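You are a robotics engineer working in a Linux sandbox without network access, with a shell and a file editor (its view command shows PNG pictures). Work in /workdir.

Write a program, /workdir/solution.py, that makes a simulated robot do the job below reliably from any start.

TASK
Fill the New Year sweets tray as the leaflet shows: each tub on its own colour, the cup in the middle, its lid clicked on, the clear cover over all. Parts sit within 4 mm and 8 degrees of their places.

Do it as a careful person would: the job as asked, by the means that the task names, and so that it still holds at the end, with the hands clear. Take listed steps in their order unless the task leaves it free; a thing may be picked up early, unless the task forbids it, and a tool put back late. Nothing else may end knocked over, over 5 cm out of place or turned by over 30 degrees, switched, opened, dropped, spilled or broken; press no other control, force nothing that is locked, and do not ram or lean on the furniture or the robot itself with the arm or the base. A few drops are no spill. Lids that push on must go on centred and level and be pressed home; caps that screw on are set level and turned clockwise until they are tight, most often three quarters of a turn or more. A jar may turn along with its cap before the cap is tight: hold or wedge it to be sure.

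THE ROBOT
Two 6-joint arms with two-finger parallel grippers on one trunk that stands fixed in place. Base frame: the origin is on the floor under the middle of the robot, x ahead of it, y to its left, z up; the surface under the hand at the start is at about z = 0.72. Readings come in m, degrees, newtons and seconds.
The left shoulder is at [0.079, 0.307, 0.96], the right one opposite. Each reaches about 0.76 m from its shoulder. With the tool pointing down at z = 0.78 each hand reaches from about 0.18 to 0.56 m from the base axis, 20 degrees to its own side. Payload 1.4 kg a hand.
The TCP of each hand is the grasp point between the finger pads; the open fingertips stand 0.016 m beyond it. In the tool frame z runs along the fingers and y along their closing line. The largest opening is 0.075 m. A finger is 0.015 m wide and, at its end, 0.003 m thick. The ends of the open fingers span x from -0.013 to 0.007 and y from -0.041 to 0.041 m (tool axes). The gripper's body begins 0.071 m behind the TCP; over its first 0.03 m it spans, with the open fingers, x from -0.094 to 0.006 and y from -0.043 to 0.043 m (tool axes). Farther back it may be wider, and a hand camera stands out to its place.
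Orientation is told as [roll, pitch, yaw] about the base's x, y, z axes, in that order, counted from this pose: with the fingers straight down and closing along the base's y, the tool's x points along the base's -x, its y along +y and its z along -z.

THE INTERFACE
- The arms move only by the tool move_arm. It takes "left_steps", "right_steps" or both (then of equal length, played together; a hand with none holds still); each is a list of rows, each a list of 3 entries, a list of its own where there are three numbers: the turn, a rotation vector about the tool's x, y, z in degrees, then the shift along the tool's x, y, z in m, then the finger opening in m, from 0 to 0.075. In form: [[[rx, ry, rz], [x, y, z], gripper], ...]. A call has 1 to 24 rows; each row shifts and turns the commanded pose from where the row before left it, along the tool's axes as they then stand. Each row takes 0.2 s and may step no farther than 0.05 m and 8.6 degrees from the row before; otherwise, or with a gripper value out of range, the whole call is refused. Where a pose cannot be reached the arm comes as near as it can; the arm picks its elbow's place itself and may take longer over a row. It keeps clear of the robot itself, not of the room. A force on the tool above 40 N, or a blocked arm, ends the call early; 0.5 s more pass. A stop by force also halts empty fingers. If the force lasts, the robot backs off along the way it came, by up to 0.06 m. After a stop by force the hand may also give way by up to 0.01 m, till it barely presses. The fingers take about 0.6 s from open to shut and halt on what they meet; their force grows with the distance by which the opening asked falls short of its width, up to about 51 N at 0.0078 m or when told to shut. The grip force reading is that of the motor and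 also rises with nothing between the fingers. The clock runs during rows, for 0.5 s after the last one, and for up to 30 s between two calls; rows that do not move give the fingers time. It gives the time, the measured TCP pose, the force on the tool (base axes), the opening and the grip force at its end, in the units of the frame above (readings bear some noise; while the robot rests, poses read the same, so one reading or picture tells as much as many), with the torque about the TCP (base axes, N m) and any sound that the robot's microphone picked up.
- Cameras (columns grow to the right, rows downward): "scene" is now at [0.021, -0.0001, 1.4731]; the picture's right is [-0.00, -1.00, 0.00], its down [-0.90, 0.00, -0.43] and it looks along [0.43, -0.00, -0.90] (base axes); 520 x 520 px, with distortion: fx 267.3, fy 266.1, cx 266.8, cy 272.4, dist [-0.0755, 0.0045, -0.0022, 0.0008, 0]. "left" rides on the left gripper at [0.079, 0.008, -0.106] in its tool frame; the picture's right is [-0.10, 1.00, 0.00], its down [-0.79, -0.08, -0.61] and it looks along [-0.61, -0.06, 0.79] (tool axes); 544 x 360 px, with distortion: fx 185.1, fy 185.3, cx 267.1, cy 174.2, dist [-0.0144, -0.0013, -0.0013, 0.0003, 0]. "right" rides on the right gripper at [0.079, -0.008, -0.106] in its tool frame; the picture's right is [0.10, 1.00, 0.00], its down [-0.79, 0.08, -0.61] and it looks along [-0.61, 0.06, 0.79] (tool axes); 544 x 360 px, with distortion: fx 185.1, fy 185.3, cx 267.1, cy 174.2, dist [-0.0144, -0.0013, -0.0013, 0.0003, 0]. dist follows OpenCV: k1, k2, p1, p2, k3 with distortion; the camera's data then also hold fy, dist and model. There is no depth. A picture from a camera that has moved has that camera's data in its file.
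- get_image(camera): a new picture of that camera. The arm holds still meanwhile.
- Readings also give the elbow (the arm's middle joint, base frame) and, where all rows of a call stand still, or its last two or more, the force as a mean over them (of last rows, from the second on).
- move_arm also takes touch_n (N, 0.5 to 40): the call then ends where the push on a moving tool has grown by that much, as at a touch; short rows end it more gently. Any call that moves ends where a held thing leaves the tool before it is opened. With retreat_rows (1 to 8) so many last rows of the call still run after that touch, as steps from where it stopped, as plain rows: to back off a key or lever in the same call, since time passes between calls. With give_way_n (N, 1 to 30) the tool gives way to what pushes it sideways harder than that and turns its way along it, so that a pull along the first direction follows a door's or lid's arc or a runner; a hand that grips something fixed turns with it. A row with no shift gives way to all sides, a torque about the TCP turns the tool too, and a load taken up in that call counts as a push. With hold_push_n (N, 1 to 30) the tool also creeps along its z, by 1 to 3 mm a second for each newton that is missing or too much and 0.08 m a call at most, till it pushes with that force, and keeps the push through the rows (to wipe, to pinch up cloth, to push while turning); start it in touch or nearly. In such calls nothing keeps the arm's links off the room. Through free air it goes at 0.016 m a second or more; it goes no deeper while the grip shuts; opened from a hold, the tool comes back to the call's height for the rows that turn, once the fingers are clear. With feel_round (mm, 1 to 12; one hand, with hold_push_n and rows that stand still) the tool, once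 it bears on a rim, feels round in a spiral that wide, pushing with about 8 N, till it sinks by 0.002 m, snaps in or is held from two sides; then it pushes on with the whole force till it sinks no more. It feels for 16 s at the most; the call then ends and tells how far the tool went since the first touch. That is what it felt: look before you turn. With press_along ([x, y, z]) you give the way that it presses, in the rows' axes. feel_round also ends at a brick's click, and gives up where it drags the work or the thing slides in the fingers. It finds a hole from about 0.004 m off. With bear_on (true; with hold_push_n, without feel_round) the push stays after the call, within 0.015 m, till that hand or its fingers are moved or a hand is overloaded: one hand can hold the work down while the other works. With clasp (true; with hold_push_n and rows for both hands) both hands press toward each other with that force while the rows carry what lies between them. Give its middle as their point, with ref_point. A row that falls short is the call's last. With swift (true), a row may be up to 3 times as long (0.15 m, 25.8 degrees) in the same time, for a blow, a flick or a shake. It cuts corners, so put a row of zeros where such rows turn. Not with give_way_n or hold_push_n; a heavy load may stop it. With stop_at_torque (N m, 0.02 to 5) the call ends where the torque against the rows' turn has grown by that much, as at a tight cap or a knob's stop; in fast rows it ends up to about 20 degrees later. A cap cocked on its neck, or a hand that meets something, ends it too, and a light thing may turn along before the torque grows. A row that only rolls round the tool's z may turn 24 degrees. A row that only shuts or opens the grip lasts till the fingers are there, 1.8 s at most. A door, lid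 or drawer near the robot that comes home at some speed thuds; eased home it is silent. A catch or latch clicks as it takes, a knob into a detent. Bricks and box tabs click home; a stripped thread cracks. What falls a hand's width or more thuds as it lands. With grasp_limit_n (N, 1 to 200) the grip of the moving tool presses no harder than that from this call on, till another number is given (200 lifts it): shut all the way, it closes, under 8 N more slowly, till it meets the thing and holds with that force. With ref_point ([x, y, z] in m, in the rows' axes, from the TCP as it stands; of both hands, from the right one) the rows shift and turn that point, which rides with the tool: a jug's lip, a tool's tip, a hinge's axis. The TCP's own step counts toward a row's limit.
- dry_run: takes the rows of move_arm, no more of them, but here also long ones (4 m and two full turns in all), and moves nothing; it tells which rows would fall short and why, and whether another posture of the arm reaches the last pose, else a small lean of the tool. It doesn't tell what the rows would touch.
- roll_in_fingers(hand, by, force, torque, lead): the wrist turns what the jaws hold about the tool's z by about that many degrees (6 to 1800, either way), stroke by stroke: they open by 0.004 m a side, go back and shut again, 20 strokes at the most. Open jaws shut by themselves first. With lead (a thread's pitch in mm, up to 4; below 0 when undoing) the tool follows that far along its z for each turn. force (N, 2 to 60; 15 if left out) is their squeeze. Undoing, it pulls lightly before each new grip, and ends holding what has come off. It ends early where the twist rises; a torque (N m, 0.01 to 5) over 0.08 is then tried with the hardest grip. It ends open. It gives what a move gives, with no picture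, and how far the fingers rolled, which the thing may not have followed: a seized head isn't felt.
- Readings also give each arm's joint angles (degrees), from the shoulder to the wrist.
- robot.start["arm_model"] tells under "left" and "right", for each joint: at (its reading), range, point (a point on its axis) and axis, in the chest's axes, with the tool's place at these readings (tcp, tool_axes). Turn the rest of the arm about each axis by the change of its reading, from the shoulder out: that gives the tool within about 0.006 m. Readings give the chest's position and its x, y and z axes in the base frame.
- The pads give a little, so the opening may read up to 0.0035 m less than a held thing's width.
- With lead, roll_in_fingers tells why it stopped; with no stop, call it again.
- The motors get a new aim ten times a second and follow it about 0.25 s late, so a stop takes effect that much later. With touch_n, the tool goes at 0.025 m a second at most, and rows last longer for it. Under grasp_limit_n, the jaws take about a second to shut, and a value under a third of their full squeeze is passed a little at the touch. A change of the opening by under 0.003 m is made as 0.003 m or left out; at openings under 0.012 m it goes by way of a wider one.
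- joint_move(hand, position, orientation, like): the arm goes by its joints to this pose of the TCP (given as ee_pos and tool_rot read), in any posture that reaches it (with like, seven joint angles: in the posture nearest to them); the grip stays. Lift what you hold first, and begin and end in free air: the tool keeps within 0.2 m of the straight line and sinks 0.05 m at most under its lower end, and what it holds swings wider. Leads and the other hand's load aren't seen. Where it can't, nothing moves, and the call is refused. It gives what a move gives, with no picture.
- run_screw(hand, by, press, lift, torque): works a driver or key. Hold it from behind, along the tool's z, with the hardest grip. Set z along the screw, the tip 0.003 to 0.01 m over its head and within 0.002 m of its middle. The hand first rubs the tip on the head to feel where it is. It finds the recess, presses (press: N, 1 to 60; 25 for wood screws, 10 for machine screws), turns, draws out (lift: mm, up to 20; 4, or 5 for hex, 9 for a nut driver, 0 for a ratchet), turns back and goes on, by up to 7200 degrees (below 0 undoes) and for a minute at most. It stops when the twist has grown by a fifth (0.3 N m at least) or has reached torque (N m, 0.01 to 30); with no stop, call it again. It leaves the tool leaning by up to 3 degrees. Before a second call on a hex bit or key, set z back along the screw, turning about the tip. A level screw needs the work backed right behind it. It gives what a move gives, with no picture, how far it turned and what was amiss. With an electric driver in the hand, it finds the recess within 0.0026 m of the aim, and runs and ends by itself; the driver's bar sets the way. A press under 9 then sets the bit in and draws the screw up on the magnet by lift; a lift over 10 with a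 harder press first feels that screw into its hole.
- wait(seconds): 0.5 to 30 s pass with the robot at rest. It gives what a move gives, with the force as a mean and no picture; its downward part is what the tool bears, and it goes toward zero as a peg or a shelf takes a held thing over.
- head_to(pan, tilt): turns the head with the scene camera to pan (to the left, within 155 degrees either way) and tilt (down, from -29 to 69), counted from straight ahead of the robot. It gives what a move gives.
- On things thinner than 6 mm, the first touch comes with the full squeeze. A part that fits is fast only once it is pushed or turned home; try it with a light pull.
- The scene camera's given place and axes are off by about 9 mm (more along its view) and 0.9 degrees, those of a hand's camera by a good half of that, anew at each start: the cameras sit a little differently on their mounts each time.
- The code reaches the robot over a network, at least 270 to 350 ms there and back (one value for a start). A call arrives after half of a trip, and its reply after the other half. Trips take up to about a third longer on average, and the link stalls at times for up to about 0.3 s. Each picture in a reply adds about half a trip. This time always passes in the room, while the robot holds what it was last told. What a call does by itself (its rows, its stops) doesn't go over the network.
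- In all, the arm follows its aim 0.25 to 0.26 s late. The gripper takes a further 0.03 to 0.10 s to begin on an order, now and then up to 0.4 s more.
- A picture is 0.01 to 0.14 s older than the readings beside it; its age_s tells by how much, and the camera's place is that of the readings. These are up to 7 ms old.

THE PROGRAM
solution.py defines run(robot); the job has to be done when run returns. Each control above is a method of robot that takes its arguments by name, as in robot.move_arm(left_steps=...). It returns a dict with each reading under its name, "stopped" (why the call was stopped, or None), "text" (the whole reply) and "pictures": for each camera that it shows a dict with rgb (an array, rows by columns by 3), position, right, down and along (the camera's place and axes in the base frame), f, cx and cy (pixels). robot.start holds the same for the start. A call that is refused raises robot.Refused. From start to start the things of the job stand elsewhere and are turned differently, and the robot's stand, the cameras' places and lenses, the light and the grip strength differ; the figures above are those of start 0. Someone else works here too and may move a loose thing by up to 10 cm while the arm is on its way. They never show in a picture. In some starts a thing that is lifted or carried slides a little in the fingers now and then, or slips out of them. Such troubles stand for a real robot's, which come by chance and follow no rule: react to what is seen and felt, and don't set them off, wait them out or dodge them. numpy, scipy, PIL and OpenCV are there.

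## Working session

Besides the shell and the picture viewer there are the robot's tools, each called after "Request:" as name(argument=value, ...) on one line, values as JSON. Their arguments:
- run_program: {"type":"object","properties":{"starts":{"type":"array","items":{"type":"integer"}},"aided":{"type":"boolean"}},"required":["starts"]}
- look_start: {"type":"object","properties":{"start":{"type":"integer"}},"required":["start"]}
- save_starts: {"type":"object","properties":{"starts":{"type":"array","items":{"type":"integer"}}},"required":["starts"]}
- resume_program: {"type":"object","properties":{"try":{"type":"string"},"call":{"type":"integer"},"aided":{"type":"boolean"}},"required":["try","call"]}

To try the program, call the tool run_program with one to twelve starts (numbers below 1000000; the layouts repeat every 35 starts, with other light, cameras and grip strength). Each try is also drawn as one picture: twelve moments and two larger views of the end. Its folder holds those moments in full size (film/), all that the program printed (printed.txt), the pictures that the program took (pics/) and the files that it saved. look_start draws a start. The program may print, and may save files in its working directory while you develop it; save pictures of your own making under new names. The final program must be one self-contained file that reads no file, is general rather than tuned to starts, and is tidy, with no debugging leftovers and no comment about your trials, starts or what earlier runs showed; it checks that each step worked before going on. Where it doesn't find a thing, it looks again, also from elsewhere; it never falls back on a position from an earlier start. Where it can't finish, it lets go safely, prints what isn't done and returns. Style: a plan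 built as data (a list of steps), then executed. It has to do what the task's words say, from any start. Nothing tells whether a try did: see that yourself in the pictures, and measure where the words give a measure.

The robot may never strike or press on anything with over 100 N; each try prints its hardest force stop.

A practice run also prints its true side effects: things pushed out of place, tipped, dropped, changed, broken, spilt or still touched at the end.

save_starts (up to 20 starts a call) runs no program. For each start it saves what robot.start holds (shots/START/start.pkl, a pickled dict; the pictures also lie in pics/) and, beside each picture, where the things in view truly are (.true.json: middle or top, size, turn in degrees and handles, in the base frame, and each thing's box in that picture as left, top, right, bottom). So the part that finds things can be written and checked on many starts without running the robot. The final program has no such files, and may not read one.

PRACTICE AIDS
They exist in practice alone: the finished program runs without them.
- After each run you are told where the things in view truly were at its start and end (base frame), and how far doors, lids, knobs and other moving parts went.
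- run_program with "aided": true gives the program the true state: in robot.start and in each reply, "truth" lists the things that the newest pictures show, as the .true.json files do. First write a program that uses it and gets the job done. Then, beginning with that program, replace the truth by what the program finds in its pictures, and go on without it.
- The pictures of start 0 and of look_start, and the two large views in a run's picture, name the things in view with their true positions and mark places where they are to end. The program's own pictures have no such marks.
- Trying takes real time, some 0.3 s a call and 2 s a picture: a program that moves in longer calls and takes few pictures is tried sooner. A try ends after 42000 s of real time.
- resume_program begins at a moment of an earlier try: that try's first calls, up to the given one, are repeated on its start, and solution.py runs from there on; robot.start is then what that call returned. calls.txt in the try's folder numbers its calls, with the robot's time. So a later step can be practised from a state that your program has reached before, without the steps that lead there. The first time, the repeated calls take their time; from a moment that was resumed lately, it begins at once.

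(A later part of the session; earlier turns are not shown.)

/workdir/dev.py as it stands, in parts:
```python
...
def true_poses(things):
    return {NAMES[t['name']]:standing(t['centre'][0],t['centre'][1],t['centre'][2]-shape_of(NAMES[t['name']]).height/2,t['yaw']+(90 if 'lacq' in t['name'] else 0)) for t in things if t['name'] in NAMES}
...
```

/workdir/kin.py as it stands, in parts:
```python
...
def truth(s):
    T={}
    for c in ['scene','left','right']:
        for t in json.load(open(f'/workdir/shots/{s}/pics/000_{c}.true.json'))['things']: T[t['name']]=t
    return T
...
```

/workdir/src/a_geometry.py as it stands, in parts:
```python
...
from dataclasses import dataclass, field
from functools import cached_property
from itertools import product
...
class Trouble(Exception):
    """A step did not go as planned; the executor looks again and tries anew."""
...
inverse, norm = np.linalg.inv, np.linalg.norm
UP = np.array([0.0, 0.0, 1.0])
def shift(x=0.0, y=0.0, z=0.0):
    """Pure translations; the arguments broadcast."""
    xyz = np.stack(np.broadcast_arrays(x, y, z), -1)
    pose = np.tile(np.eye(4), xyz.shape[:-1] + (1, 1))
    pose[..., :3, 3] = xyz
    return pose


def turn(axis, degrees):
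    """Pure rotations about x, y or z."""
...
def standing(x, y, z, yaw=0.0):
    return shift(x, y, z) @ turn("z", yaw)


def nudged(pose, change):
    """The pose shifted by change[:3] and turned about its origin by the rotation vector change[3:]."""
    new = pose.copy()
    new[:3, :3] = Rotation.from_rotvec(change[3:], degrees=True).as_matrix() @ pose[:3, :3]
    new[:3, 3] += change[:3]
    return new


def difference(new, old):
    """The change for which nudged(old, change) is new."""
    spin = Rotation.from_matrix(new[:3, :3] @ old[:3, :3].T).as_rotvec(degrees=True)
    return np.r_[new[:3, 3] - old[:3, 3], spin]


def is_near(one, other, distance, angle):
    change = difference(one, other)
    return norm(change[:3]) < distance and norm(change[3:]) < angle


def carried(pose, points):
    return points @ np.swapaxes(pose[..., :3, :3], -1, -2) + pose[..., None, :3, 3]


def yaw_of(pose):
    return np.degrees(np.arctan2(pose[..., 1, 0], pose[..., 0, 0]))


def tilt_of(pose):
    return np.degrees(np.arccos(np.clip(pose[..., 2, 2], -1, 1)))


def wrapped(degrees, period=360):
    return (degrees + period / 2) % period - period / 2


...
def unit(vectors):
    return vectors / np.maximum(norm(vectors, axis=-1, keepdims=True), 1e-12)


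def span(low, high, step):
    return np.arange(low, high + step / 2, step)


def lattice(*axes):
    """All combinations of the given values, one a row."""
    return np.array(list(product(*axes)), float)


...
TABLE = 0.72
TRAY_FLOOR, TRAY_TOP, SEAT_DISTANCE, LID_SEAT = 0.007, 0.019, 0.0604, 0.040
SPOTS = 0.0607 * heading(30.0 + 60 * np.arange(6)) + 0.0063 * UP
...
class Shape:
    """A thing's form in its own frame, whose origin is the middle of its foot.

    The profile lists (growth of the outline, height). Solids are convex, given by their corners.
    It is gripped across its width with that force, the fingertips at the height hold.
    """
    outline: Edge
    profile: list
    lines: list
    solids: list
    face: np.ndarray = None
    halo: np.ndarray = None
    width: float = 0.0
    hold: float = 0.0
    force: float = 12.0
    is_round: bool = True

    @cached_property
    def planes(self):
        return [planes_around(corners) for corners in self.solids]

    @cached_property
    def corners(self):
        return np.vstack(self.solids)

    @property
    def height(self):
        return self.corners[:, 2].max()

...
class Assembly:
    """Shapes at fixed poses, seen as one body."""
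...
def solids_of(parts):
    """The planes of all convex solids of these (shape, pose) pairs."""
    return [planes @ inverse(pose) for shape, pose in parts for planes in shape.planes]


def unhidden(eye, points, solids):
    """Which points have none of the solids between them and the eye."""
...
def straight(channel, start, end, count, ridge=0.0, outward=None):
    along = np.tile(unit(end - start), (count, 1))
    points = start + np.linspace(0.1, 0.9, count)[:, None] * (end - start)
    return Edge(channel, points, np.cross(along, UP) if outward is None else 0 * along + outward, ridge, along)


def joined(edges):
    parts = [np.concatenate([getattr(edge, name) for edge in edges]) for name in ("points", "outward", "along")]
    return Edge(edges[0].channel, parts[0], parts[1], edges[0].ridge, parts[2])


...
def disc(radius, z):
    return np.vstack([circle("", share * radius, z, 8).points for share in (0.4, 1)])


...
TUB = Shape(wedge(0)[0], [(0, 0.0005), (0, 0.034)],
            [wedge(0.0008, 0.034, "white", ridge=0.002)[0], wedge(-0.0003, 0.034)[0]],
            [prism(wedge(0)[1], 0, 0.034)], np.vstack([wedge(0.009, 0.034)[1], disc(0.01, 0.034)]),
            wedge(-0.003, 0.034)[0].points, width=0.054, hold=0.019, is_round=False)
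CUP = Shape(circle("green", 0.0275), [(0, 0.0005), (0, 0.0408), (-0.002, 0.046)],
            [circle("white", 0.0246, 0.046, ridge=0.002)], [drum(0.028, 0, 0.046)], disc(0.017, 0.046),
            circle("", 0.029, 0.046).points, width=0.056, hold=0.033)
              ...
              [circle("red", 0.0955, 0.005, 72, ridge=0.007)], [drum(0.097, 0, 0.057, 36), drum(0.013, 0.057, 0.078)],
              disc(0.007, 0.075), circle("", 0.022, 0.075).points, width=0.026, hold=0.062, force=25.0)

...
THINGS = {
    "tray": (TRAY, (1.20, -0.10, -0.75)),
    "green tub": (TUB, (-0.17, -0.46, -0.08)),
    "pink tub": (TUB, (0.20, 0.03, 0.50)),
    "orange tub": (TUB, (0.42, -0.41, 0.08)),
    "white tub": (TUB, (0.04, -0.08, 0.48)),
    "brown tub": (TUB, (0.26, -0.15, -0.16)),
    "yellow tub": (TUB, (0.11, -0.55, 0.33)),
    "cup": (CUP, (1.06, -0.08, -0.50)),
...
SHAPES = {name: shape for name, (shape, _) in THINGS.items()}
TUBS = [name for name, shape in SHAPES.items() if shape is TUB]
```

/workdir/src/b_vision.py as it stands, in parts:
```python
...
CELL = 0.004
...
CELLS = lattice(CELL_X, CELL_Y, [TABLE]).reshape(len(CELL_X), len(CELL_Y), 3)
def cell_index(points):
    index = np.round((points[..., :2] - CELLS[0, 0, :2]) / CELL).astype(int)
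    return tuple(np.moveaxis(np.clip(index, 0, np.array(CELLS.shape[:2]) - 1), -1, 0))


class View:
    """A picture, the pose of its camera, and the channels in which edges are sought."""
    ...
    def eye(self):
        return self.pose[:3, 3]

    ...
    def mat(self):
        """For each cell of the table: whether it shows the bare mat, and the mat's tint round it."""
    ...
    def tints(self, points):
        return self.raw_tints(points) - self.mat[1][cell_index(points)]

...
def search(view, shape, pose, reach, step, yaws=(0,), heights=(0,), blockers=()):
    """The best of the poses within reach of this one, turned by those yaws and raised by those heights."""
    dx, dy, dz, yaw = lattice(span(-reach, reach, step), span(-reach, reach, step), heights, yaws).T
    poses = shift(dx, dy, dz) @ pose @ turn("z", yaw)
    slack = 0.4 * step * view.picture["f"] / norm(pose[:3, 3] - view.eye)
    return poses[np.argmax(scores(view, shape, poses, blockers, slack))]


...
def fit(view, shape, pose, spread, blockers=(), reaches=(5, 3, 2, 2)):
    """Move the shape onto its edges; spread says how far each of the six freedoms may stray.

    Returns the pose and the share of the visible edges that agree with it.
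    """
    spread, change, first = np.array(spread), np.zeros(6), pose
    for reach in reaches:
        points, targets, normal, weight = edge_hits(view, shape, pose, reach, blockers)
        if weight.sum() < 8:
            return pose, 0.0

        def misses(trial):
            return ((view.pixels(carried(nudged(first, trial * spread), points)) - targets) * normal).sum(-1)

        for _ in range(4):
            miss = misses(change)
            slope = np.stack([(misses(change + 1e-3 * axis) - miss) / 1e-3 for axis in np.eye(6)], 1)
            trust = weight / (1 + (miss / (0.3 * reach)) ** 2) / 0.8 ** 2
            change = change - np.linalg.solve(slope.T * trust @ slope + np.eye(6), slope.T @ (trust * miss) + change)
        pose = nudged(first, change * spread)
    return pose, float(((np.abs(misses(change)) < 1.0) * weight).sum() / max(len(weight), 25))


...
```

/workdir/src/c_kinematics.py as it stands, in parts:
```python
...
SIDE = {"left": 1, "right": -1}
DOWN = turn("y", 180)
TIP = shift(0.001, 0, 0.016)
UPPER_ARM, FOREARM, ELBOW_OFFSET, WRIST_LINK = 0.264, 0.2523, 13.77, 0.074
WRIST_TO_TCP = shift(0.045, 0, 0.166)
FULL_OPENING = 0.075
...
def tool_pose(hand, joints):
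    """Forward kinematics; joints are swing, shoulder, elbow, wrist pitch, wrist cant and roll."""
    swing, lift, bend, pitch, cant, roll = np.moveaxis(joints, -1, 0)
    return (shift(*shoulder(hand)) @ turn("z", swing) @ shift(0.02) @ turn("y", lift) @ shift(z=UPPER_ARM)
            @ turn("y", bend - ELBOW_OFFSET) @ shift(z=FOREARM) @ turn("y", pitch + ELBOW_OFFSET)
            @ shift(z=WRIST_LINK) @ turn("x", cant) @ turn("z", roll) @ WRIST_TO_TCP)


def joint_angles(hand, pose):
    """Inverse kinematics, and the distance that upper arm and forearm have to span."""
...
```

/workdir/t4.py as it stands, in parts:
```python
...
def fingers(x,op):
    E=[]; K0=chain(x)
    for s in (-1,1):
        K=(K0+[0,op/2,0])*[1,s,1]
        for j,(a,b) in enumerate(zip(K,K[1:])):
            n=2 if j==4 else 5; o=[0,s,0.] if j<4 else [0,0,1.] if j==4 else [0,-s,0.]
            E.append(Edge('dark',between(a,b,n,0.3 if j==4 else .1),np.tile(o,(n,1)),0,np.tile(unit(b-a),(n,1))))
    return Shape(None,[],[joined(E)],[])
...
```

```bash
cd /workdir && grep -n "press" -A2 runs/007_start1/printed.txt | cut -c1-260 | head -20; python - <<'E'
s=open('src/a_geometry.py').read()
s=s.replace("from functools import cached_property","from functools import cache, cached_property")
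s=s.replace('''    spin = Rotation.from_matrix(new[:3, :3] @ old[:3, :3].T).as_rotvec(degrees=True)
    return np.r_[new[:3, 3] - old[:3, 3], spin]
''','''    spin = Rotation.from_matrix(new[..., :3, :3] @ old[:3, :3].T).as_rotvec(degrees=True)
    return np.concatenate([new[..., :3, 3] - old[:3, 3], spin], -1)


def angle_between(one, other):
    trace = (one[..., :3, :3] * other[..., :3, :3]).sum((-1, -2))
    return np.degrees(np.arccos(np.clip((trace - 1) / 2, -1, 1)))
''')
s=s.replace('''    change = difference(one, other)
    return norm(change[:3]) < distance and norm(change[3:]) < angle
''','''    return norm(one[:3, 3] - other[:3, 3]) < distance and angle_between(one, other) < angle
''')
s=s.replace("    is_round: bool = True\n","    is_round: bool = True\n    is_clear: bool = False\n")
s=s.replace("hold=0.062, force=25.0)","hold=0.062, force=25.0, is_clear=True)")
s=s.replace('''    """The planes of all convex solids of these (shape, pose) pairs."""
    return [planes @ inverse(pose) for shape, pose in parts for planes in shape.planes]''','''    """The planes of all opaque solids of these (shape, pose) pairs."""
    return [planes @ inverse(pose) for shape, pose in parts for planes in shape.planes[shape.is_clear:]]''')
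s=s.replace("    It is gripped across its width with that force, the fingertips at the height hold.\n","    Face points lie on its coloured top and halo points just beside it. It is gripped across its\n    width with that force, the fingertips at the height hold. Of a clear thing, the first solid is.\n")
open('src/a_geometry.py','w').write(s)

s=open('src/b_vision.py').read()
s=s.replace('''    """Move the shape onto its edges; spread says how far each of the six freedoms may stray.
''','''    """Move the shape onto its edges; spread says how far it may stray along and about its own axes.
''')
s=s.replace("carried(nudged(first, trial * spread), points)","carried(first @ nudged(shift(), trial * spread), points)")
s=s.replace("pose = nudged(first, change * spread)","pose = first @ nudged(shift(), change * spread)")
open('src/b_vision.py','w').write(s)

s=open('src/c_kinematics.py').read()
s=s.replace("TIP = shift(0.001, 0, 0.016)\n","")
s+='''

def strain(hand, poses):
    """The cost of coming near the arm's limits; infinite beyond them."""
    joints, stretch = joint_angles(hand, poses)
    loads = [(stretch, 0.485, 0.507), (-stretch, -0.22, -0.16), (np.abs(joints[..., 3]), 72, 85),
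             (np.abs(joints[..., 4]), 40, 70), (np.abs(joints[..., 5]), 98, 112),
             (-SIDE[hand] * poses[..., 1, 3], 0.12, 0.22)]
    excess = np.array([np.maximum(value - easy, 0) / (limit - easy) for value, easy, limit in loads])
    return np.where(excess.max(0) > 1, np.inf, 4 * (excess ** 2).sum(0))


# A finger's cross-sections (z, back x, thickness), and its outline as the hand camera sees it.
FINGER_FRONT = 0.007
FINGER_SECTIONS = 0.001 * np.array([(18, -7.5, 3), (8, -15, 4.5), (0, -22, 6), (-8, -27, 8), (-15, -31, 10),
                                    (-30, -40, 17), (-50, -48, 25)])
FINGER_OUTLINE = 0.001 * np.array([(6.5, 25, -50), (6.5, 16.8, -30), (6.5, 9.9, -15), (6.5, 6, 0), (6.5, 3.1, 18),
                                   (4.5, 1.1, 19), (-7.5, 1.1, 18), (-23.3, 1.1, -2), (-35.9, 1.1, -25)])
PALM = lattice(np.linspace(-0.094, 0.006, 5), np.linspace(-0.043, 0.043, 4), [-0.071, -0.11, -0.16])
CAMERA = np.array([(x, y, z) for y in (-0.028, 0, 0.028)
                   for x, z in ((0.096, -0.093), (0.11, -0.111), (0.062, -0.118), (0.076, -0.137))])


@cache
def gripper(millimetres):
    """The hand at this opening, in the tool frame."""
    half = np.array([0, millimetres / 2000, 0])
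    finger = half + [(x, y, z) for z, back, thickness in FINGER_SECTIONS
                     for x in np.linspace(back, FINGER_FRONT, 4) for y in (0, thickness)]
    lines = []
    for mirror in ([1, 1, 1], [1, -1, 1]):
        chain = (half + FINGER_OUTLINE) * mirror
        sides = np.array([[0, 1, 0]] * 4 + [[0, 0, 1]] + [[0, -1, 0]] * 3) * mirror
        lines += [straight("dark", a, b, 2 if side[2] else 5, outward=side)
                  for a, b, side in zip(chain, chain[1:], sides)]
    return Shape(None, [], [joined(lines)], [finger, finger * [1, -1, 1], PALM])


def hand_points(opening):
    return np.vstack([gripper(round(1000 * opening)).corners, CAMERA])


def fingers_at(lean, depth):
    """The tool leaning about its closing line, which lies along x, with its lowest point at z = 0.

    The part of the pads within that depth of the lowest point is centred on the z axis.
    """
    tool = turn("z", 90) @ turn("y", -lean) @ DOWN
    heights, backs, _ = FINGER_SECTIONS[::-1].T
    pad = lattice(span(-0.04, FINGER_FRONT, 0.001), [0], span(-0.02, heights[-1], 0.001))
    pad = carried(tool, pad[pad[:, 0] >= np.interp(pad[:, 2], heights, backs)])
    lowest = pad[:, 2].min()
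    return shift(0, -pad[pad[:, 2] < lowest + depth, 1].mean(), -lowest) @ tool
'''
open('src/c_kinematics.py','w').write(s)
E
cat > src/d_arm.py <<'E'


# ---------------------------------------------------------------- an arm

class Arm:
    """One arm. Its poses are the true ones of the TCP, as far as the calibration knows them."""

    def __init__(self, robot, hand):
        self.robot, self.hand, self.reply = robot, hand, robot.start
        self.told_mount = inverse(self.reading) @ View(robot.get_image(camera=hand)["pictures"][hand]).pose
        self.errors = np.zeros(12)  # six joint offsets, then the change of the camera's mount
        self.sightings, self.fingertips = [], None
        self.order = FULL_OPENING
        self.sounds = []

    @property
    def reading(self):
        roll, pitch, yaw = self.reply[f"{self.hand}_tool_rot"]
        return standing(*self.reply[f"{self.hand}_ee_pos"], yaw) @ turn("y", pitch) @ turn("x", roll) @ DOWN

    @property
    def pose(self):
        return self.offset(self.reading, self.errors[:6])

    @property
    def opening(self):
        return self.reply[f"{self.hand}_opening"]

    @property
    def mount(self):
        return nudged(self.told_mount, self.errors[6:])

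    @property
    def home(self):
        return standing(0.17, 0.47 * SIDE[self.hand], 0.93, 50 * SIDE[self.hand]) @ DOWN

    def offset(self, pose, angles):
        """Where the tool would be with these angles added to the joints."""
        joints = joint_angles(self.hand, pose)[0]
        return tool_pose(self.hand, joints + angles) @ inverse(tool_pose(self.hand, joints)) @ pose

    def send(self, rows, **options):
        for first in range(0, len(rows), 24):
            self.reply = self.robot.move_arm(**{f"{self.hand}_steps": rows[first:first + 24]}, **options)
            self.sounds.append(str(self.reply.get("heard", "")))
            if self.reply["stopped"]:
                raise Trouble(self.reply["stopped"])

    def follow(self, poses, stride=0.03):
        """Pass through the poses. Rows count from where the hand has got to, which makes up for its lag."""
        stations = [self.reading]
        for pose in poses:
            last = stations[-1]
            change = difference(self.offset(pose, -self.errors[:6]), last)
            count = int(max(norm(change[:3]) / stride, norm(change[3:]) / 8)) + 1
            stations += [nudged(last, change * (k + 1) / count) for k in range(count)]
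        steps = difference(inverse(stations[:-1]) @ stations[1:], shift())
        self.send([[step[3:].tolist(), step[:3].tolist(), self.order] for step in steps])

    def settle(self, pose, tolerance=0.003, passes=4):
        """Go to the pose and correct until the hand is there. Returns how far off it stays."""
        for _ in range(passes):
            miss = difference(pose, self.pose)
            if norm(miss[:2]) < tolerance and abs(miss[2]) < 2 * tolerance and norm(miss[3:]) < 0.5 + 400 * tolerance:
                break
            self.follow([pose])
        return norm(pose[:3, 3] - self.pose[:3, 3])

    def sink(self, pose, slack=0.001, push=0.012):
        """Go down to the pose, but yield once the command is push beyond the hand. Returns the height left."""
        surplus = 0.0
        for _ in range(12):
            before = self.pose[2, 3]
            step = min(before - pose[2, 3], 0.012)
            if step < slack or surplus > push:
                break
            self.follow([shift(z=before - step - pose[2, 3]) @ pose], stride=0.006)
            surplus += step - (before - self.pose[2, 3])
        return self.pose[2, 3] - pose[2, 3]

    def rise(self, height):
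        """Go straight up, as far as the arm reaches."""
        poses = shift(z=np.linspace(0, height, 8)) @ self.pose
        reachable = poses[joint_angles(self.hand, poses)[1] < 0.509]
        if len(reachable):
            self.settle(reachable[-1])

    def grip(self, opening, force=200):
        self.order = min(opening, FULL_OPENING)
        self.send([[[0, 0, 0], [0, 0, 0], self.order]] * 2, grasp_limit_n=force)

    def look(self):
        view = View(self.robot.get_image(camera=self.hand)["pictures"][self.hand])
        view.reading = view.pose @ inverse(self.told_mount)
        view.tool = self.offset(view.reading, self.errors[:6])
        view.pose = view.tool @ self.mount
        view.blockers = solids_of([(gripper(round(1000 * self.opening)), view.tool)])
        return view

    def find_fingers(self, views):
        """Measure the fingertips in the camera's frame; they alone stay dark in all the pictures."""
        view = View(dict(views[0].picture, rgb=np.max([view.picture["rgb"] for view in views], 0)))
        view.pose, fingers = self.mount, gripper(round(1000 * FULL_OPENING))
        pose = search(view, fingers, shift(), 0.009, 0.0015, heights=span(-0.009, 0.009, 0.003))
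        pose, agreement = fit(view, fingers, pose, [0.004] * 3 + [0.3] * 3)
        if agreement < 0.6:
            raise Trouble(f"the {self.hand} camera does not show the fingers clearly")
        self.fingertips = (inverse(view.pose) @ pose)[:3, 3]

    def misfit(self, errors, tray):
        """How badly these errors explain the sightings, in standard deviations."""
        mount, misses = nudged(self.told_mount, errors[6:]), []
        if self.sightings:
            joints, seen = map(np.array, zip(*self.sightings))
            found = tool_pose(self.hand, joints + errors[:6]) @ mount @ seen
            misses += list(difference(found, tray) / ([0.0006] * 3 + [0.25] * 3))
        if self.fingertips is not None:
            misses.append(carried(mount, self.fingertips[None])[0] / 0.0005)
        return np.concatenate([[], *misses])


def solve_errors(arms, tray):
    """Fit the arms' errors and the tray's pose to the sightings. Returns that pose and the worst misfit."""
    spread = np.array(([1.5] * 6 + [0.005] * 3 + [0.6] * 3) * len(arms) + [0.02, 0.02, 2.0])

    def unpack(values):
        *errors, (x, y, yaw) = np.split(values * spread, 12 * np.arange(1, len(arms) + 1))
        return errors, nudged(tray, np.array([x, y, 0, 0, 0, yaw]))

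    def misfits(values):
        errors, pose = unpack(values)
        return np.concatenate([arm.misfit(own, pose) for arm, own in zip(arms, errors)] + [values])

    result = least_squares(misfits, np.zeros(len(spread)), ftol=1e-3)
    errors, pose = unpack(result.x)
    for arm, own in zip(arms, errors):
        arm.errors = own
    return pose, np.abs(result.fun).max()
E
cat > src/e_table.py <<'E'


# ---------------------------------------------------------------- what is on the table

LAYER, LAYERS = 0.03, 10
PLATFORM_FRONT, PLATFORM_TOP = 0.165, 0.858
SPOT_TINTS = {"green tub": (-0.16, -0.68, 0.04), "pink tub": (0.18, 0.02, 0.47), "orange tub": (0.35, -0.77, 0.08),
              "white tub": (0.04, -0.05, 0.55), "brown tub": (0.45, -0.33, -0.3), "yellow tub": (0.1, -0.63, 0.3)}


class Table:
    """The poses of the things, which of them are in their seats, and the room that other things take."""

    def __init__(self):
        self.poses, self.seated, self.directions = {}, set(), {}
        self.room = np.ones((LAYERS + 1,) + CELLS.shape[:2])

    def parts(self, *skipped):
        return [(SHAPES[name], pose) for name, pose in self.poses.items() if name not in skipped]

    def blockers(self, *skipped):
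        return solids_of(self.parts(*skipped))

    def forget(self, name):
        self.poses.pop(name, None)
        self.seated.discard(name)

    def seat(self, name):
        """The pose in which the thing is to end."""
        if name == "lid":
            return self.poses["cup"] @ shift(z=LID_SEAT)
        floor = self.poses["tray"] @ shift(z=TRAY_FLOOR)
        return floor @ turn("z", self.directions[name]) @ shift(SEAT_DISTANCE) if name in TUBS else floor

    def filled_tray(self):
        """The tray and what sits in it as one body, in the tray's frame."""
        into_tray = inverse(self.poses["tray"])
        return Assembly([(SHAPES[name], into_tray @ self.poses[name]) for name in ["tray", *sorted(self.seated)]])

    def put(self, name, pose):
        """Note a thing's pose; what sits in the tray moves with it."""
        if name == "tray" and name in self.poses:
            motion = pose @ inverse(self.poses[name])
            self.poses.update({rider: motion @ self.poses[rider] for rider in self.seated})
        self.poses[name] = pose

    def read_spots(self, view):
        """Give each tub the compartment that shows its colour, as a spot or as the tub itself."""
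        spots, tops = (np.median(view.tints(carried(self.poses["tray"], SPOTS[:, None] + disc(0.007, z))), 1)
                       for z in (0, TUB.height))
        costs = np.array([norm(((tops - THINGS[name][1]) if name in self.seated else (spots - SPOT_TINTS[name]))
                               * [1, 0.8, 0.5], axis=1) for name in TUBS])
        tubs, places = linear_sum_assignment(costs)
        if np.median(costs[tubs, places]) > 0.3:
            raise Trouble("the colours in the tray cannot be told")
        self.directions = {TUBS[tub]: 30.0 + 60 * place for tub, place in zip(tubs, places)}

    def map_clutter(self, view):
        """Layer by layer, the signed distance from all that may stand where the view shows no mat."""
        bare = view.mat[0]
        known = ~unhidden(view.eye, CELLS, [planes @ inverse(pose) for shape, pose in self.parts()
                                            for planes in shape.planes])
        taken = ndimage.binary_opening(~bare & ~ndimage.binary_dilation(known, iterations=2), iterations=3)
        for layer in range(LAYERS):
            rays = CELLS + layer * LAYER * UP - view.eye
            taken &= ~bare[cell_index(view.eye + rays * (TABLE - view.eye[2]) / rays[..., 2:])]
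            self.room[layer] = CELL * (ndimage.distance_transform_edt(~taken) - ndimage.distance_transform_edt(taken))

    def gaps(self, points, skipped, reach):
        """For each set of points, its least distance from the known things and the robot's platform."""
        gaps = np.maximum(points[..., 0] - PLATFORM_FRONT, points[..., 2] - PLATFORM_TOP)
        for shape, pose in self.parts(*skipped):
            near = ((np.abs(points[..., :2] - pose[:2, 3]) < shape.radius + reach).all(-1)
                    & (points[..., 2] < pose[2, 3] + shape.height + reach))
            local = carried(inverse(pose), points[near])
            for planes in shape.planes:
                gaps[near] = np.minimum(gaps[near], (local @ planes[:, :3].T + planes[:, 3]).max(-1))
        return gaps.min(-1)

    def crowding(self, points, skipped=(), margin=0.008):
        """The cost of each set of points: high where it meets a known thing, mild in the clutter."""
        gaps = self.gaps(points, skipped, margin)
        layers = np.clip((points[..., 2] - TABLE - margin) // LAYER, 0, LAYERS).astype(int)
        room = self.room[(layers, *cell_index(points))].min(-1)
        return (4 * np.clip(1 - gaps / margin, 0, 3) ** 2 + BLOCKED * ((gaps < 0) | (points[..., 2].min(-1) < TABLE))
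                + np.clip((margin + 0.01 - room) / 0.004, 0, 25))
E
cat > src/f_planner.py <<'E'


# ---------------------------------------------------------------- planning

BLOCKED = 100.0
HOVER = 0.04
LEANS = span(-25, 40, 5)


@dataclass
class Move:
    """Take the thing, as it stands at start, with the tool at pick, and set it down."""
    name: str
    hand: str
    start: np.ndarray
    pick: np.ndarray
    grip: np.ndarray  # the tool in the frame of the held thing
    end: np.ndarray  # the thing as it is let go: in the frame of its seat, or of the base if it is put aside
    aside: bool
    cost: float


@cache
def grips(shape):
    """Tool poses in the thing's frame and their costs."""
    depth = min(shape.height - shape.hold, 0.012)
    flips = [0] if shape.is_round else [0, 180]
    poses = [standing(0, 0, shape.hold, flip) @ fingers_at(lean, depth) for flip in flips for lean in LEANS]
    return np.array(poses), np.tile(((LEANS - 8) / 22) ** 2, len(flips))


def spins(shape):
    """The turns that leave the thing looking the same."""
    return turn("z", span(0, 345, 15) if shape.is_round else [0.0])


def tipped(angles, height):
    """Tilts across the closing line about a point at that height."""
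    return shift(z=height) @ turn("y", angles) @ shift(z=-height)


def tool_costs(table, hand, tools, opening, skipped=()):
    """The cost of coming down to each of these tool poses from above."""
    costs = np.maximum(strain(hand, tools), strain(hand, shift(z=HOVER) @ tools))
    reachable = np.isfinite(costs)
    costs[reachable] += table.crowding(carried(tools[reachable], hand_points(opening)), skipped)
    return costs


def loose_opening(shape):
    """How far the fingers open to let the thing go."""
    return shape.width + (0.005 if shape is CUP else 0.009)


def free_stands(table, name):
    """Poses on the bare mat, well apart from each other and from everything else, to put a thing aside."""
    shape = SHAPES[name]
    places = lattice(span(0.26, 0.5, 0.02), span(-0.3, 0.36, 0.02), [TABLE])
    room = np.minimum(table.gaps(places[:, None] + 0.005 * UP, [name], 0.2), table.room[(0, *cell_index(places))])
    chosen = []
    while room.max() > shape.radius + 0.012 and len(chosen) < 10:
        chosen.append(places[(np.minimum(room, shape.radius + 0.05) - 0.05 * norm(places - [0.36, 0, TABLE], axis=1)
                              ).argmax()])
        room[norm(places - chosen[-1], axis=1) < 0.07] = 0
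    yaws = [0.0] if shape.is_round else span(0, 340, 20)
    return np.array([standing(*place, yaw) for place in chosen for yaw in yaws]).reshape(-1, 4, 4)


class Options:
    """One hand's ways to pick a thing up and to seat it, for each grip and each cant of the pick.

    A canted pick reaches farther, but the thing rights itself deeper between the fingers.
    """

    def __init__(self, table, arm, name, bungled):
        self.table, self.hand, self.name, self.shape = table, arm.hand, name, SHAPES[name]
        shape, (self.grips, self.comfort) = self.shape, grips(self.shape)
        cants = np.array([0.0] if shape.is_round else [0, -7, 7, -14, 14, -21, 21])
        self.held = shift(z=-shape.width / 2 * np.sin(np.radians(np.abs(cants))))[:, None] @ self.grips
        self.starts = table.poses[name] @ spins(shape)
        self.picks = self.starts[:, None, None] @ tipped(cants, shape.hold)[:, None] @ self.grips
        self.pick_costs = (tool_costs(table, arm.hand, self.picks, min(shape.width + 0.03, FULL_OPENING), [name])
                           + self.comfort + (cants[:, None] / 6) ** 2 + 0.01 * angle_between(self.picks, arm.pose)
                           + 2 * norm(self.starts[0, :3, 3] - arm.pose[:3, 3]))
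        for pose in bungled:
            self.pick_costs += 3 * (angle_between(self.picks, pose) < 25) * is_near(pose, self.starts[0], 0.05, 360)
        tilts = np.array([0.0] if shape.is_round else [0, -4, 4, -8, 8, -12, 12])
        raised = shift(z=shape.width / 2 * np.sin(np.radians(np.abs(tilts)))) @ tipped(tilts, 0.006)
        self.ends = spins(shape) @ raised
        tools = table.seat(name) @ self.ends[:, None, None] @ self.held
        self.seat_costs = tool_costs(table, arm.hand, tools, loose_opening(shape), [name]) + (
            np.abs(tilts[:, None, None]) / 1.2)

    def stand_costs(self, stands):
        """For each stand, turn of the thing and grip, the cost of the tool being there."""
        tools = stands[:, None, None] @ spins(self.shape)[:, None] @ self.grips
        return tool_costs(self.table, self.hand, tools, FULL_OPENING, [self.name])

    def best(self, ends, end_costs, aside):
        """The cheapest move to one of these ends, whose costs are given by end, cant and grip."""
        totals = self.pick_costs.min(0) + end_costs
        end, cant, grip = np.unravel_index(totals.argmin(), totals.shape)
        spin = self.pick_costs[:, cant, grip].argmin()
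        return Move(self.name, self.hand, self.starts[spin], self.picks[spin, cant, grip], self.held[cant, grip],
                    ends[end], aside, totals.min())


def cheapest(moves):
    return min(moves, key=lambda move: move.cost)


def moves_aside(table, options, name, away_from=None):
    """Each hand's best move to a free stand, from where the thing is easiest to seat."""
    stands = free_stands(table, name)
    if away_from is not None:
        stands = stands[norm(stands[:, :3, 3] - away_from[:3, 3], axis=1) > 0.14]
    if not len(stands):
        return []
    there = [option.stand_costs(stands) for option in options]
    onward = np.min([(costs.min(1) + option.comfort + option.seat_costs[:, 0].min(0)).min(1)
                     for option, costs in zip(options, there)], 0)
    if away_from is not None:
        onward = np.minimum(onward, 10)
    ends = (stands[:, None] @ spins(SHAPES[name])).reshape(-1, 4, 4)
    return [option.best(ends, (costs + onward[:, None, None] + 7).reshape(len(ends), 1, -1), True)
            for option, costs in zip(options, there)]


def next_move(table, arms, name, bungled):
    """The move that brings the thing to its seat, or on its way, or clears a neighbour out of the way."""
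    options = [Options(table, arm, name, bungled) for arm in arms]
    move = cheapest([option.best(option.ends, option.seat_costs, False) for option in options])
    if move.cost > 10:
        move = cheapest([move] + moves_aside(table, options, name))
    here = table.poses[name]
    neighbours = [other for other in [*TUBS, "cup"] if other in table.poses.keys() - table.seated - {name}]
    for other in sorted(neighbours, key=lambda other: norm(table.poses[other][:3, 3] - here[:3, 3])):
        if move.cost >= BLOCKED and is_near(table.poses[other], here, 0.14, 360):
            options = [Options(table, arm, other, bungled) for arm in arms]
            move = cheapest([move] + moves_aside(table, options, other, away_from=here))
    if move.cost >= BLOCKED:
        raise Trouble(f"no hand can bring the {name} to its place")
    return move


def attitude(hand, pose):
    """Roll, pitch and yaw of the tool, the yaw counted the way that the wrist has to turn."""
    yaw, pitch, roll = Rotation.from_matrix((pose @ DOWN)[:3, :3]).as_euler("ZYX", degrees=True)
    joints = joint_angles(hand, pose)[0]
    wound = joints[0] - joints[5]
    return np.array([roll, pitch, wound + wrapped(yaw - wound)])


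def route(table, hand, start, end, points, skipped=()):
    """The way across from above start to above end, as low and straight as the room for these points allows."""
    first, last = attitude(hand, start), attitude(hand, end)
    count = int(max(norm(end[:3, 3] - start[:3, 3]) / 0.022, norm(last - first) / 6)) + 3
    share = np.linspace(0, 1, count)[:, None]
    roll, pitch, yaw = (first + share * (last - first)).T
    tools = turn("z", yaw) @ turn("y", pitch) @ turn("x", roll) @ DOWN
    inward = unit(([0.3, 0.2 * SIDE[hand], 0] - (start + end)[:3, 3] / 2) * [1, 1, 0])
    lowest, ways = min(start[2, 3], end[2, 3]), []
    for lift, bow in product((0, 0.012, 0.025, 0.04, 0.06, 0.09, 0.13), (0, 0.02, 0.05, 0.1, 0.16)):
        a, b = (np.maximum(pose[:3, 3], [-1, -1, lowest + lift]) for pose in (start, end))
        way = shift(*(a + share * (b - a) + bow * np.sin(np.pi * share) * inward).T) @ tools
        costs = np.minimum(strain(hand, way), 60) / 2 + table.crowding(carried(way, points), skipped, 0.016)
        ways.append((costs.max() / 2 + costs.mean() + 20 * lift + 8 * bow, way))
    return min(ways, key=lambda entry: entry[0])[1]


def calibration_poses(table, hand, count=6):
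    """Reachable tool poses that look at the tray, as unlike each other as may be."""
    yaw, lean, cant, distance = lattice(span(-135, 135, 15), span(-15, 30, 15), (-20, 0, 20), (0.125, 0.18)).T
    tools = (shift(*table.poses["tray"][:3, 3]) @ turn("z", yaw) @ turn("y", -lean) @ turn("x", cant) @ DOWN
             @ shift(0.015, 0, -distance))
    costs = strain(hand, tools) + table.crowding(carried(tools, hand_points(FULL_OPENING)), margin=0.04)
    tools = tools[costs <= np.sort(costs)[4 * count] + 1]
    joints = joint_angles(hand, tools)[0] * [3, 2, 1, 2, 2, 1]
    chosen = [norm(joints - joints.mean(0), axis=1).argmin()]
    while len(chosen) < count:
        chosen.append(norm(joints[:, None] - joints[chosen], axis=2).min(1).argmax())
    return tools[[chosen[0], *sorted(chosen[1:], key=lambda index: joints[index, 5])]]
E
cat > t12.py <<'E'
from dev import *
from kin import truth
from multiprocessing import Pool
import time,sys,types
DIR={'green tub':30,'yellow tub':90,'brown tub':150,'white tub':-150,'orange tub':-90,'pink tub':-30}
def desc(m):
    g=m.grip; lean=np.degrees(np.arctan2(g[0,2]*0+(g[:3,2]@g[:3,0]*0)+g[2,0],-g[2,2])); c=np.degrees(np.arcsin(m.pick[2,1]))
    return f"{m.name[:2]}{'*' if m.aside else ''}:{m.hand[0]}{lean:.0f}{f'c{c:.0f}' if abs(c)>1 else ''}{f't{tilt_of(m.end):.0f}' if tilt_of(m.end)>1 else ''}({m.cost:.0f})"
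def one(s):
    T=Table(); tr=truth(s); T.poses=true_poses(tr.values() if isinstance(tr,dict) else tr); T.directions=DIR
    T.room[:]=np.minimum(T.poses['tray'][0,3]+0.14-CELLS[...,0],1); T.room[-1]=1
    arms=[types.SimpleNamespace(hand=h,pose=standing(0.17,0.47*SIDE[h],0.93,50*SIDE[h])@DOWN) for h in SIDE]; o=[]; t0=time.time()
    for n in TUBS+['cup','lid','cover']:
        for k in range(4):
            try: m=next_move(T,arms,n,[])
            except Trouble as e: o.append('FAIL '+n); break
            o.append(desc(m)); T.poses[m.name]=m.end if m.aside else T.seat(n)
            if not m.aside: break
        T.poses[n]=T.seat(n); T.seated.add(n)
    return f'{s} '+' '.join(o)+f' {time.time()-t0:.0f}s'
for l in Pool(2).map(one,range(35)): print(l)
E
time OMP_NUM_THREADS=1 timeout 550 python t12.py
```

```text
110:press cmd [0.4575 0.074  0.8017] at [0.4575, 0.074, 0.8017] [-1.3, -21.8, -15.9] F [-0.5, 0.5, 0.5] g 0.0 46.0 {}
111-[0.45636729 0.08166755 0.79738125] stopped in row 4 (left hand): the force on the tool changed by as much as was asked; the commanded pose now lies on the row's line, as far along as the tool got ["left joints allow a turn about the tool's z of: [130.0, -1
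112-{'name': 'gold cup lid', 'centre': [0.456, 0.081, 0.775], 'size': [0.057, 0.057, 0.011], 'yaw': 178.0, 'tilt': 10, 'foot_top_z': [0.764, 0.787]}
--
115:press cmd [0.4588 0.0727 0.8018] at [0.4588, 0.0727, 0.8018] [-1.2, -22.0, -15.7] F [0.4, 0.2, 0.9] g 0.0 45.6 {}
116-[0.45767721 0.0803873  0.79745214] stopped in row 8 (left hand): the force on the tool changed by as much as was asked; the commanded pose now lies on the row's line, as far along as the tool got ["left joints allow a turn about the tool's z of: [130.0, -1
117-{'name': 'gold cup lid', 'centre': [0.457, 0.081, 0.775], 'size': [0.057, 0.057, 0.011], 'yaw': 178.0, 'tilt': 10, 'foot_top_z': [0.764, 0.786]}
--
119:press cmd [0.4571 0.0736 0.7596] at [0.4643, 0.0686, 0.7964] [-1.5, -23.7, -16.0] F [-3.1, 0.8, 12.2] g 0.0 45.8 {'heard': 'snap'}
120-[0.46321965 0.07634028 0.79179606] None ["left joints allow a turn about the tool's z of: [130.0, -100.0]", 'heard: snap']
121-{'name': 'gold cup lid', 'centre': [0.461, 0.079, 0.773], 'size': [0.057, 0.057, 0.011], 'yaw': 180.0, 'tilt': 0, 'foot_top_z': [0.767, 0.778]}
--
123:press cmd [0.4571 0.0736 0.7596] at [0.4571, 0.074, 0.7951] [-1.4, -21.4, -15.8] F [-1.6, -0.1, 18.3] g 0.0 46.5 {}
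124-[0.45592532 0.08169135 0.79077069] None ["left joints allow a turn about the tool's z of: [130.0, -100.0]"]
125-{'name': 'gold cup lid', 'centre': [0.459, 0.08, 0.773], 'size': [0.057, 0.057, 0.011], 'yaw': 180.0, 'tilt': 0, 'foot_top_z': [0.767, 0.778]}
0 gr:l-35c-7(8) pi*:r10(9) pi:r-20(3) or:r-10(2) wh:r-10(1) br:r-30(3) ye:r-20(14) cu:r-25(5) li:l-25(10) co:l-15(1) 1s
1 gr*:r-5(9) gr:l-20(3) pi*:l10(10) pi:r-30(3) or:l-15c7(8) wh:r-5(2) br:r-20(3) ye:r-40c-7(18) cu:l-25(4) li:l-30(5) co:l-5(1) 1s
2 gr:l-30(4) pi:l-5t8(10) or*:r10(9) or:l-15(2) wh*:r-5(8) wh:l-10(3) br*:r-35c-7(13) br:l-10(3) ye*:r-20c14(15) ye:l-10(3) cu:l-25(4) li:l-25(11) co:l-5(1) 2s
3 gr:l-35(5) pi:l-20(5) or:r-20(3) wh:r-20(2) br:l-40c7(15) ye:l-10(3) cu:l-10(4) li:l10(2) co:l-5(1) 1s
4 gr*:r10(9) gr:l-20(3) pi:l10(2) or*:r5(9) or:l-10(2) wh:r-30(4) br:r-30(3) ye*:r-35c-7(19) ye:l-10(3) cu:l-25(4) li:l-30(7) co:l-5(1) 1s
5 gr*:r-10(12) gr:l-35(5) pi:r-25(2) or*:r-10(9) or:r-10(3) wh:r-10(2) br:r-25c14(18) ye:r-20c-14(16) cu:r-25(4) li:l-35(9) co:l-30(3) 1s
6 gr:r-5t8(10) pi:r-20(3) or*:r-10(8) or:r-10(3) wh:r-10(2) br:r-5c7(16) ye:r-20(8) cu:r-15(4) li:l-25(10) co:l-15(1) 1s
7 gr*:r15c7(20) gr:l-20(3) pi:r-20(3) or:r-10(2) wh:r-10(1) br:r-10(3) ye:r-30c7(7) cu:l-25(4) li:l-30(9) co:l-5(1) 1s
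8 gr*:r-5(24) gr:l-40t12(18) pi:r-35(3) or*:r-5(8) or:r-20(3) wh:r-10c7(4) br:r-15c-7(7) ye:r-30c-7(11) cu:r-25(4) FAIL lid co:l-40(4) 1s
9 gr*:r10(11) gr:l-35(5) pi:r-25(3) or*:r-5(8) or:r-10(3) wh:r-10(1) br:r-5c14(19) ye*:r-30c7(20) ye:r-20(1) cu:r-25(4) FAIL lid co:l-30(3) 1s
10 gr*:r5(9) gr:l-20(3) pi*:r-0(11) pi:r-40(5) or:r-25(2) wh:r5t4(6) br:r-30c14(12) ye*:r25c7(23) ye:l-10(2) cu:l-20(4) li:l-5(1) co:l-5(1) 1s
11 gr*:r-20c-7(19) gr:l-20(3) pi:l-10t8(10) or:r-10(2) wh:r-10(2) br:r-10(2) ye*:r-40(11) ye:l-10(2) cu:l-25(5) li:l-15(10) co:l-5(1) 1s
12 gr:l-0(6) pi:l10(2) or*:r10(9) or:l-10(2) wh:r-30(3) br:l-35c7(7) ye*:r-35c-7(13) ye:l-10(2) cu:l-25(4) li:l-30(5) co:l-5(1) 1s
13 gr*:r-15c7(23) gr:l-40t8(14) pi*:r-5(10) pi:r-35(4) or:r-20(2) wh:r-10(1) br*:r-10(8) br:r-15(1) ye*:r-35c14(23) ye:l-35(4) cu:r-25(4) li:r-25(3) co:l-40(4) 1s
14 gr*:r-10(9) gr:l-20(3) pi*:r10(9) pi:r-20(3) or:r-10(1) wh:l-10(2) br:r-0c-7(7) ye*:r-10(8) ye:l-10(3) cu:l-25(4) li:l-25(10) co:l-15(1) 1s
15 gr:l-30(4) pi:l-20(3) or:r-25(3) wh:r-0t4(8) br:l-35c14(22) ye*:l-10(9) ye:l-10(1) cu:l-20(4) li:l-5(1) co:l-5(1) 1s
16 gr*:r15c7(13) gr:l-35(4) or*:r5(9) FAIL pink tub or:l-25(4) wh*:r-5(8) wh:l-10(3) ye*:r-25c-21(31) FAIL brown tub ye:l-15(2) cu:l-25(4) li:l-25(14) co:l-20(2) 2s
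17 gr:l-20(3) pi:l10(2) or:r-25(3) wh:r-30(4) br:l-35(4) ye*:r-0c7(21) ye:l-10(3) cu:l-25(4) li:l-20(9) co:l-5(1) 1s
18 gr*:r-15(9) gr:l-30(3) pi*:r-5(10) pi:r-35(4) or:r-20(3) wh:r-5(3) br:r-25(2) ye*:r5c7(14) ye:l-10(3) cu:l-20(5) li:l-20(2) co:l-20(1) 1s
19 gr*:r-10(9) gr:l-20(3) pi*:l25c-7(16) pi:r-30(3) or:r-15(1) wh:r-5(2) br*:r-20c-7(21) br:l-10(3) ye:r-40c-7(17) cu:l-25(4) li:l-25(9) co:l-5(1) 2s
20 gr:l-35c7(8) pi:r-40c-7(10) or*:r-10(9) or:l-25(4) wh:r-20t4(7) br*:r-25c-14(18) br:l-10(3) ye*:r-35c-7(17) ye:l-10(2) cu:l-25(4) li:l-25(6) co:l-15(1) 1s
21 gr:r-20(4) pi:r-20(2) or*:r10(9) or:r-10(2) wh:r-10(1) br:r-15(11) ye:r-10c-7(16) cu:r-10(4) li:r-0(2) co:l-25(2) 1s
22 gr*:r-5(11) gr:l-20(6) pi:r-40(4) or*:l-10(9) or:l-20(3) wh:l-40(5) br*:r-0c14(25) br:l-10(2) ye*:r-5c14(19) ye:l-10(3) cu:l-25(4) li:l-25(6) co:l-15(1) 1s
23 gr*:r-5(10) gr:l-35(5) pi:r-20(3) or:r-10(1) wh:r-10(2) br:r-10(1) ye:r-20c-14(21) cu:r-25(5) FAIL lid co:l-30(3) 1s
24 gr*:r5c-7(10) gr:l-20(3) pi:l5t4(6) or:r-15(2) wh:r-5(2) br:r-40(5) ye:r-40c-7(14) cu:l-25(4) li:l-5(1) co:l-5(1) 1s
25 gr:r-5t8(10) pi*:l5(9) pi:r-20(2) or:r-10(1) wh:r-10(2) br:r-30c7(12) ye:r-35c-7(14) cu:r-20(4) li:l-25(3) co:l-15(1) 1s
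26 gr:l-35(4) pi:r-30(4) or:r-15(3) wh:r-5(2) br:r-20(3) ye:r-40c-7(16) cu:l-20(4) li:l-25(9) co:l-5(1) 1s
27 gr:l-35c7(9) pi*:r-10(11) pi:r-40(3) or*:r-5(9) or:l-20(3) wh:r-35(6) br*:r-25c14(20) br:l-15(3) ye:l-10(3) cu:l-25(4) li:l-30(9) co:l-15(1) 1s
28 gr*:r-0c7(11) gr:l-25(3) pi*:r-10(11) pi:r-35(3) or:r-20(1) wh:r-10(2) br:l-10(2) ye*:r-15c14(21) ye:l-10(3) cu:r-25(4) li:l-20(2) co:l-20(1) 1s
29 gr*:r-10(10) gr:l-30(3) pi:r-30(3) or:r-10(1) wh:r-10(1) br:r-10c7(13) ye:r-30c-7(17) cu:r-25(4) li:l-25(2) co:l-25(2) 1s
30 gr*:r10(10) gr:l-20(3) pi:r-25(2) or:r-15c7(9) wh:r-10(1) br:r-30(2) ye:r-30(3) cu:l-25(4) li:l20(6) co:l-15(1) 1s
31 gr:l-5(8) pi:r-30(5) or:l-15(4) wh:r-10(2) br:r-20c7(13) ye:r-40(6) cu:l-25(5) li:l-25(9) co:l-5(1) 1s
32 gr*:r-10(9) gr:l-20(1) pi:l-10t4(6) or:l-10(3) wh:r-10(2) br:r-20(2) ye*:r-35c-7(18) ye:l-10(3) cu:l10(5) li:l-10(9) co:l-5(1) 1s
33 gr:l-35(5) pi:l5t4(9) or:r-35(4) wh*:r-10(9) wh:l-10(3) br*:r-25c-14(22) br:l-10(3) ye*:r-30c14(19) ye:l-10(2) cu:l-25(4) li:l-20(3) co:l-5(1) 1s
34 gr:r-10t4(5) pi:r-5t4(7) or*:r25c-7(14) or:r-10(2) wh:r-10(1) br:r-5c7(13) ye:r-15c-7(13) cu:r-20(4) li:l-30(7) co:l-25(2) 1s
real	0m22.842s
user	0m39.409s
sys	0m0.705s
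```

```bash
cd /workdir && cat > t13.py <<'E'
from dev import *
from kin import truth
import types
DIR={'green tub':30,'yellow tub':90,'brown tub':150,'white tub':-150,'orange tub':-90,'pink tub':-30}
def mk(s,done):
    T=Table(); tr=truth(s); T.poses=true_poses(tr.values() if isinstance(tr,dict) else tr); T.directions=DIR
    T.room[:]=np.minimum(T.poses['tray'][0,3]+0.14-CELLS[...,0],1); T.room[-1]=1
    for n in done: T.poses[n]=T.seat(n); T.seated.add(n)
    return T
arms=[types.SimpleNamespace(hand=h,pose=standing(0.17,0.47*SIDE[h],0.93,50*SIDE[h])@DOWN) for h in SIDE]
if __name__=='__main__':
  for s in (8,9,23,16,5,13):
    for done in ([],TUBS+['cup']):
        T=mk(s,done); o=Options(T,arms[0],'lid',[])
        st=strain('left',o.picks)[:,0].min(0)
        print(s,len(done),'lid',T.poses['lid'][:2,3],'tray',T.poses['tray'][:2,3],'cover',T.poses['cover'][:2,3],'\n  strain',st[7:].round(0),'cost',o.pick_costs[:,0].min(0)[7:].round(0))
  T=mk(16,['green tub']); print({n:np.r_[p[:2,3],yaw_of(p)].round(2).tolist() for n,p in T.poses.items()})
  for n in ('pink tub','brown tub'):
    for a in arms:
        o=Options(T,a,n,[]); print(n,a.hand,o.pick_costs.min(),o.seat_costs.min(),strain(a.hand,o.picks).min(), joint_angles(a.hand,o.picks)[1].min(),joint_angles(a.hand,T.seat(n)@o.ends[:,None,None]@o.held)[1].min())
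E
OMP_NUM_THREADS=1 python t13.py
```

```text
8 0 lid [0.645 0.048] tray [ 0.56 -0.07] cover [0.56 0.17] 
  strain [inf inf inf inf inf inf  0.] cost [ inf  inf  inf  inf  inf  inf 129.]
8 7 lid [0.645 0.048] tray [ 0.56 -0.07] cover [0.56 0.17] 
  strain [inf inf inf inf inf inf  0.] cost [ inf  inf  inf  inf  inf  inf 129.]
9 0 lid [0.595 0.048] tray [ 0.51 -0.07] cover [0.501 0.172] 
  strain [inf inf inf  4.  0.  0.  0.] cost [ inf  inf  inf  inf 109. 110. 112.]
9 7 lid [0.595 0.048] tray [ 0.51 -0.07] cover [0.501 0.172] 
  strain [inf inf inf  4.  0.  0.  0.] cost [ inf  inf  inf  inf 109. 110. 112.]
23 0 lid [0.595 0.048] tray [ 0.51 -0.07] cover [0.51 0.17] 
  strain [inf inf inf  4.  0.  0.  0.] cost [ inf  inf  inf  inf 115. 123. 115.]
23 7 lid [0.595 0.048] tray [ 0.51 -0.07] cover [0.51 0.17] 
  strain [inf inf inf  4.  0.  0.  0.] cost [ inf  inf  inf  inf 115. 123. 120.]
16 0 lid [0.645 0.248] tray [0.564 0.118] cover [0.56 0.37] 
  strain [inf inf inf  2.  0.  0.  0.] cost [ inf  inf  inf  13. 114.  11.   7.]
16 7 lid [0.645 0.248] tray [0.564 0.118] cover [0.56 0.37] 
  strain [inf inf inf  2.  0.  0.  0.] cost [ inf  inf  inf  13. 114. 112. 117.]
5 0 lid [0.595 0.048] tray [ 0.51 -0.07] cover [0.467 0.15 ] 
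  strain [inf inf inf  4.  0.  0.  0.] cost [ inf  inf  inf  inf 114.   9. 112.]
5 7 lid [0.595 0.048] tray [ 0.51 -0.07] cover [0.467 0.15 ] 
  strain [inf inf inf  4.  0.  0.  0.] cost [ inf  inf  inf  inf 114.   9. 120.]
13 0 lid [0.383 0.057] tray [ 0.56 -0.07] cover [0.565 0.177] 
  strain [0. 0. 0. 0. 0. 0. 0.] cost [1. 1. 2. 2. 2. 3. 4.]
13 7 lid [0.383 0.057] tray [ 0.56 -0.07] cover [0.565 0.177] 
  strain [0. 0. 0. 0. 0. 0. 0.] cost [1. 1. 2. 2. 2. 3. 4.]
{'tray': [0.56, 0.12, 1.0], 'orange tub': [0.42, -0.16, 4.0], 'pink tub': [0.5, -0.08, 177.0], 'green tub': [0.62, 0.15, 31.0], 'yellow tub': [0.67, -0.16, -177.0], 'brown tub': [0.66, -0.05, 6.0], 'white tub': [0.39, 0.02, 56.0], 'cup': [0.4, 0.25, 69.0], 'cover': [0.56, 0.37, -90.0], 'lid': [0.64, 0.25, 180.0]}
pink tub left 5.075281703887155 inf 0.0 0.41526062750671955 0.513274003432146
pink tub right 2.4849196321707243 inf 0.0 0.33642034706724055 0.5115610909131815
brown tub left inf 0.06249999999999711 inf 0.5301613867309901 0.39265747038550775
brown tub right inf 1.375340981365702 inf 0.516880375969709 0.46635638251808464
```

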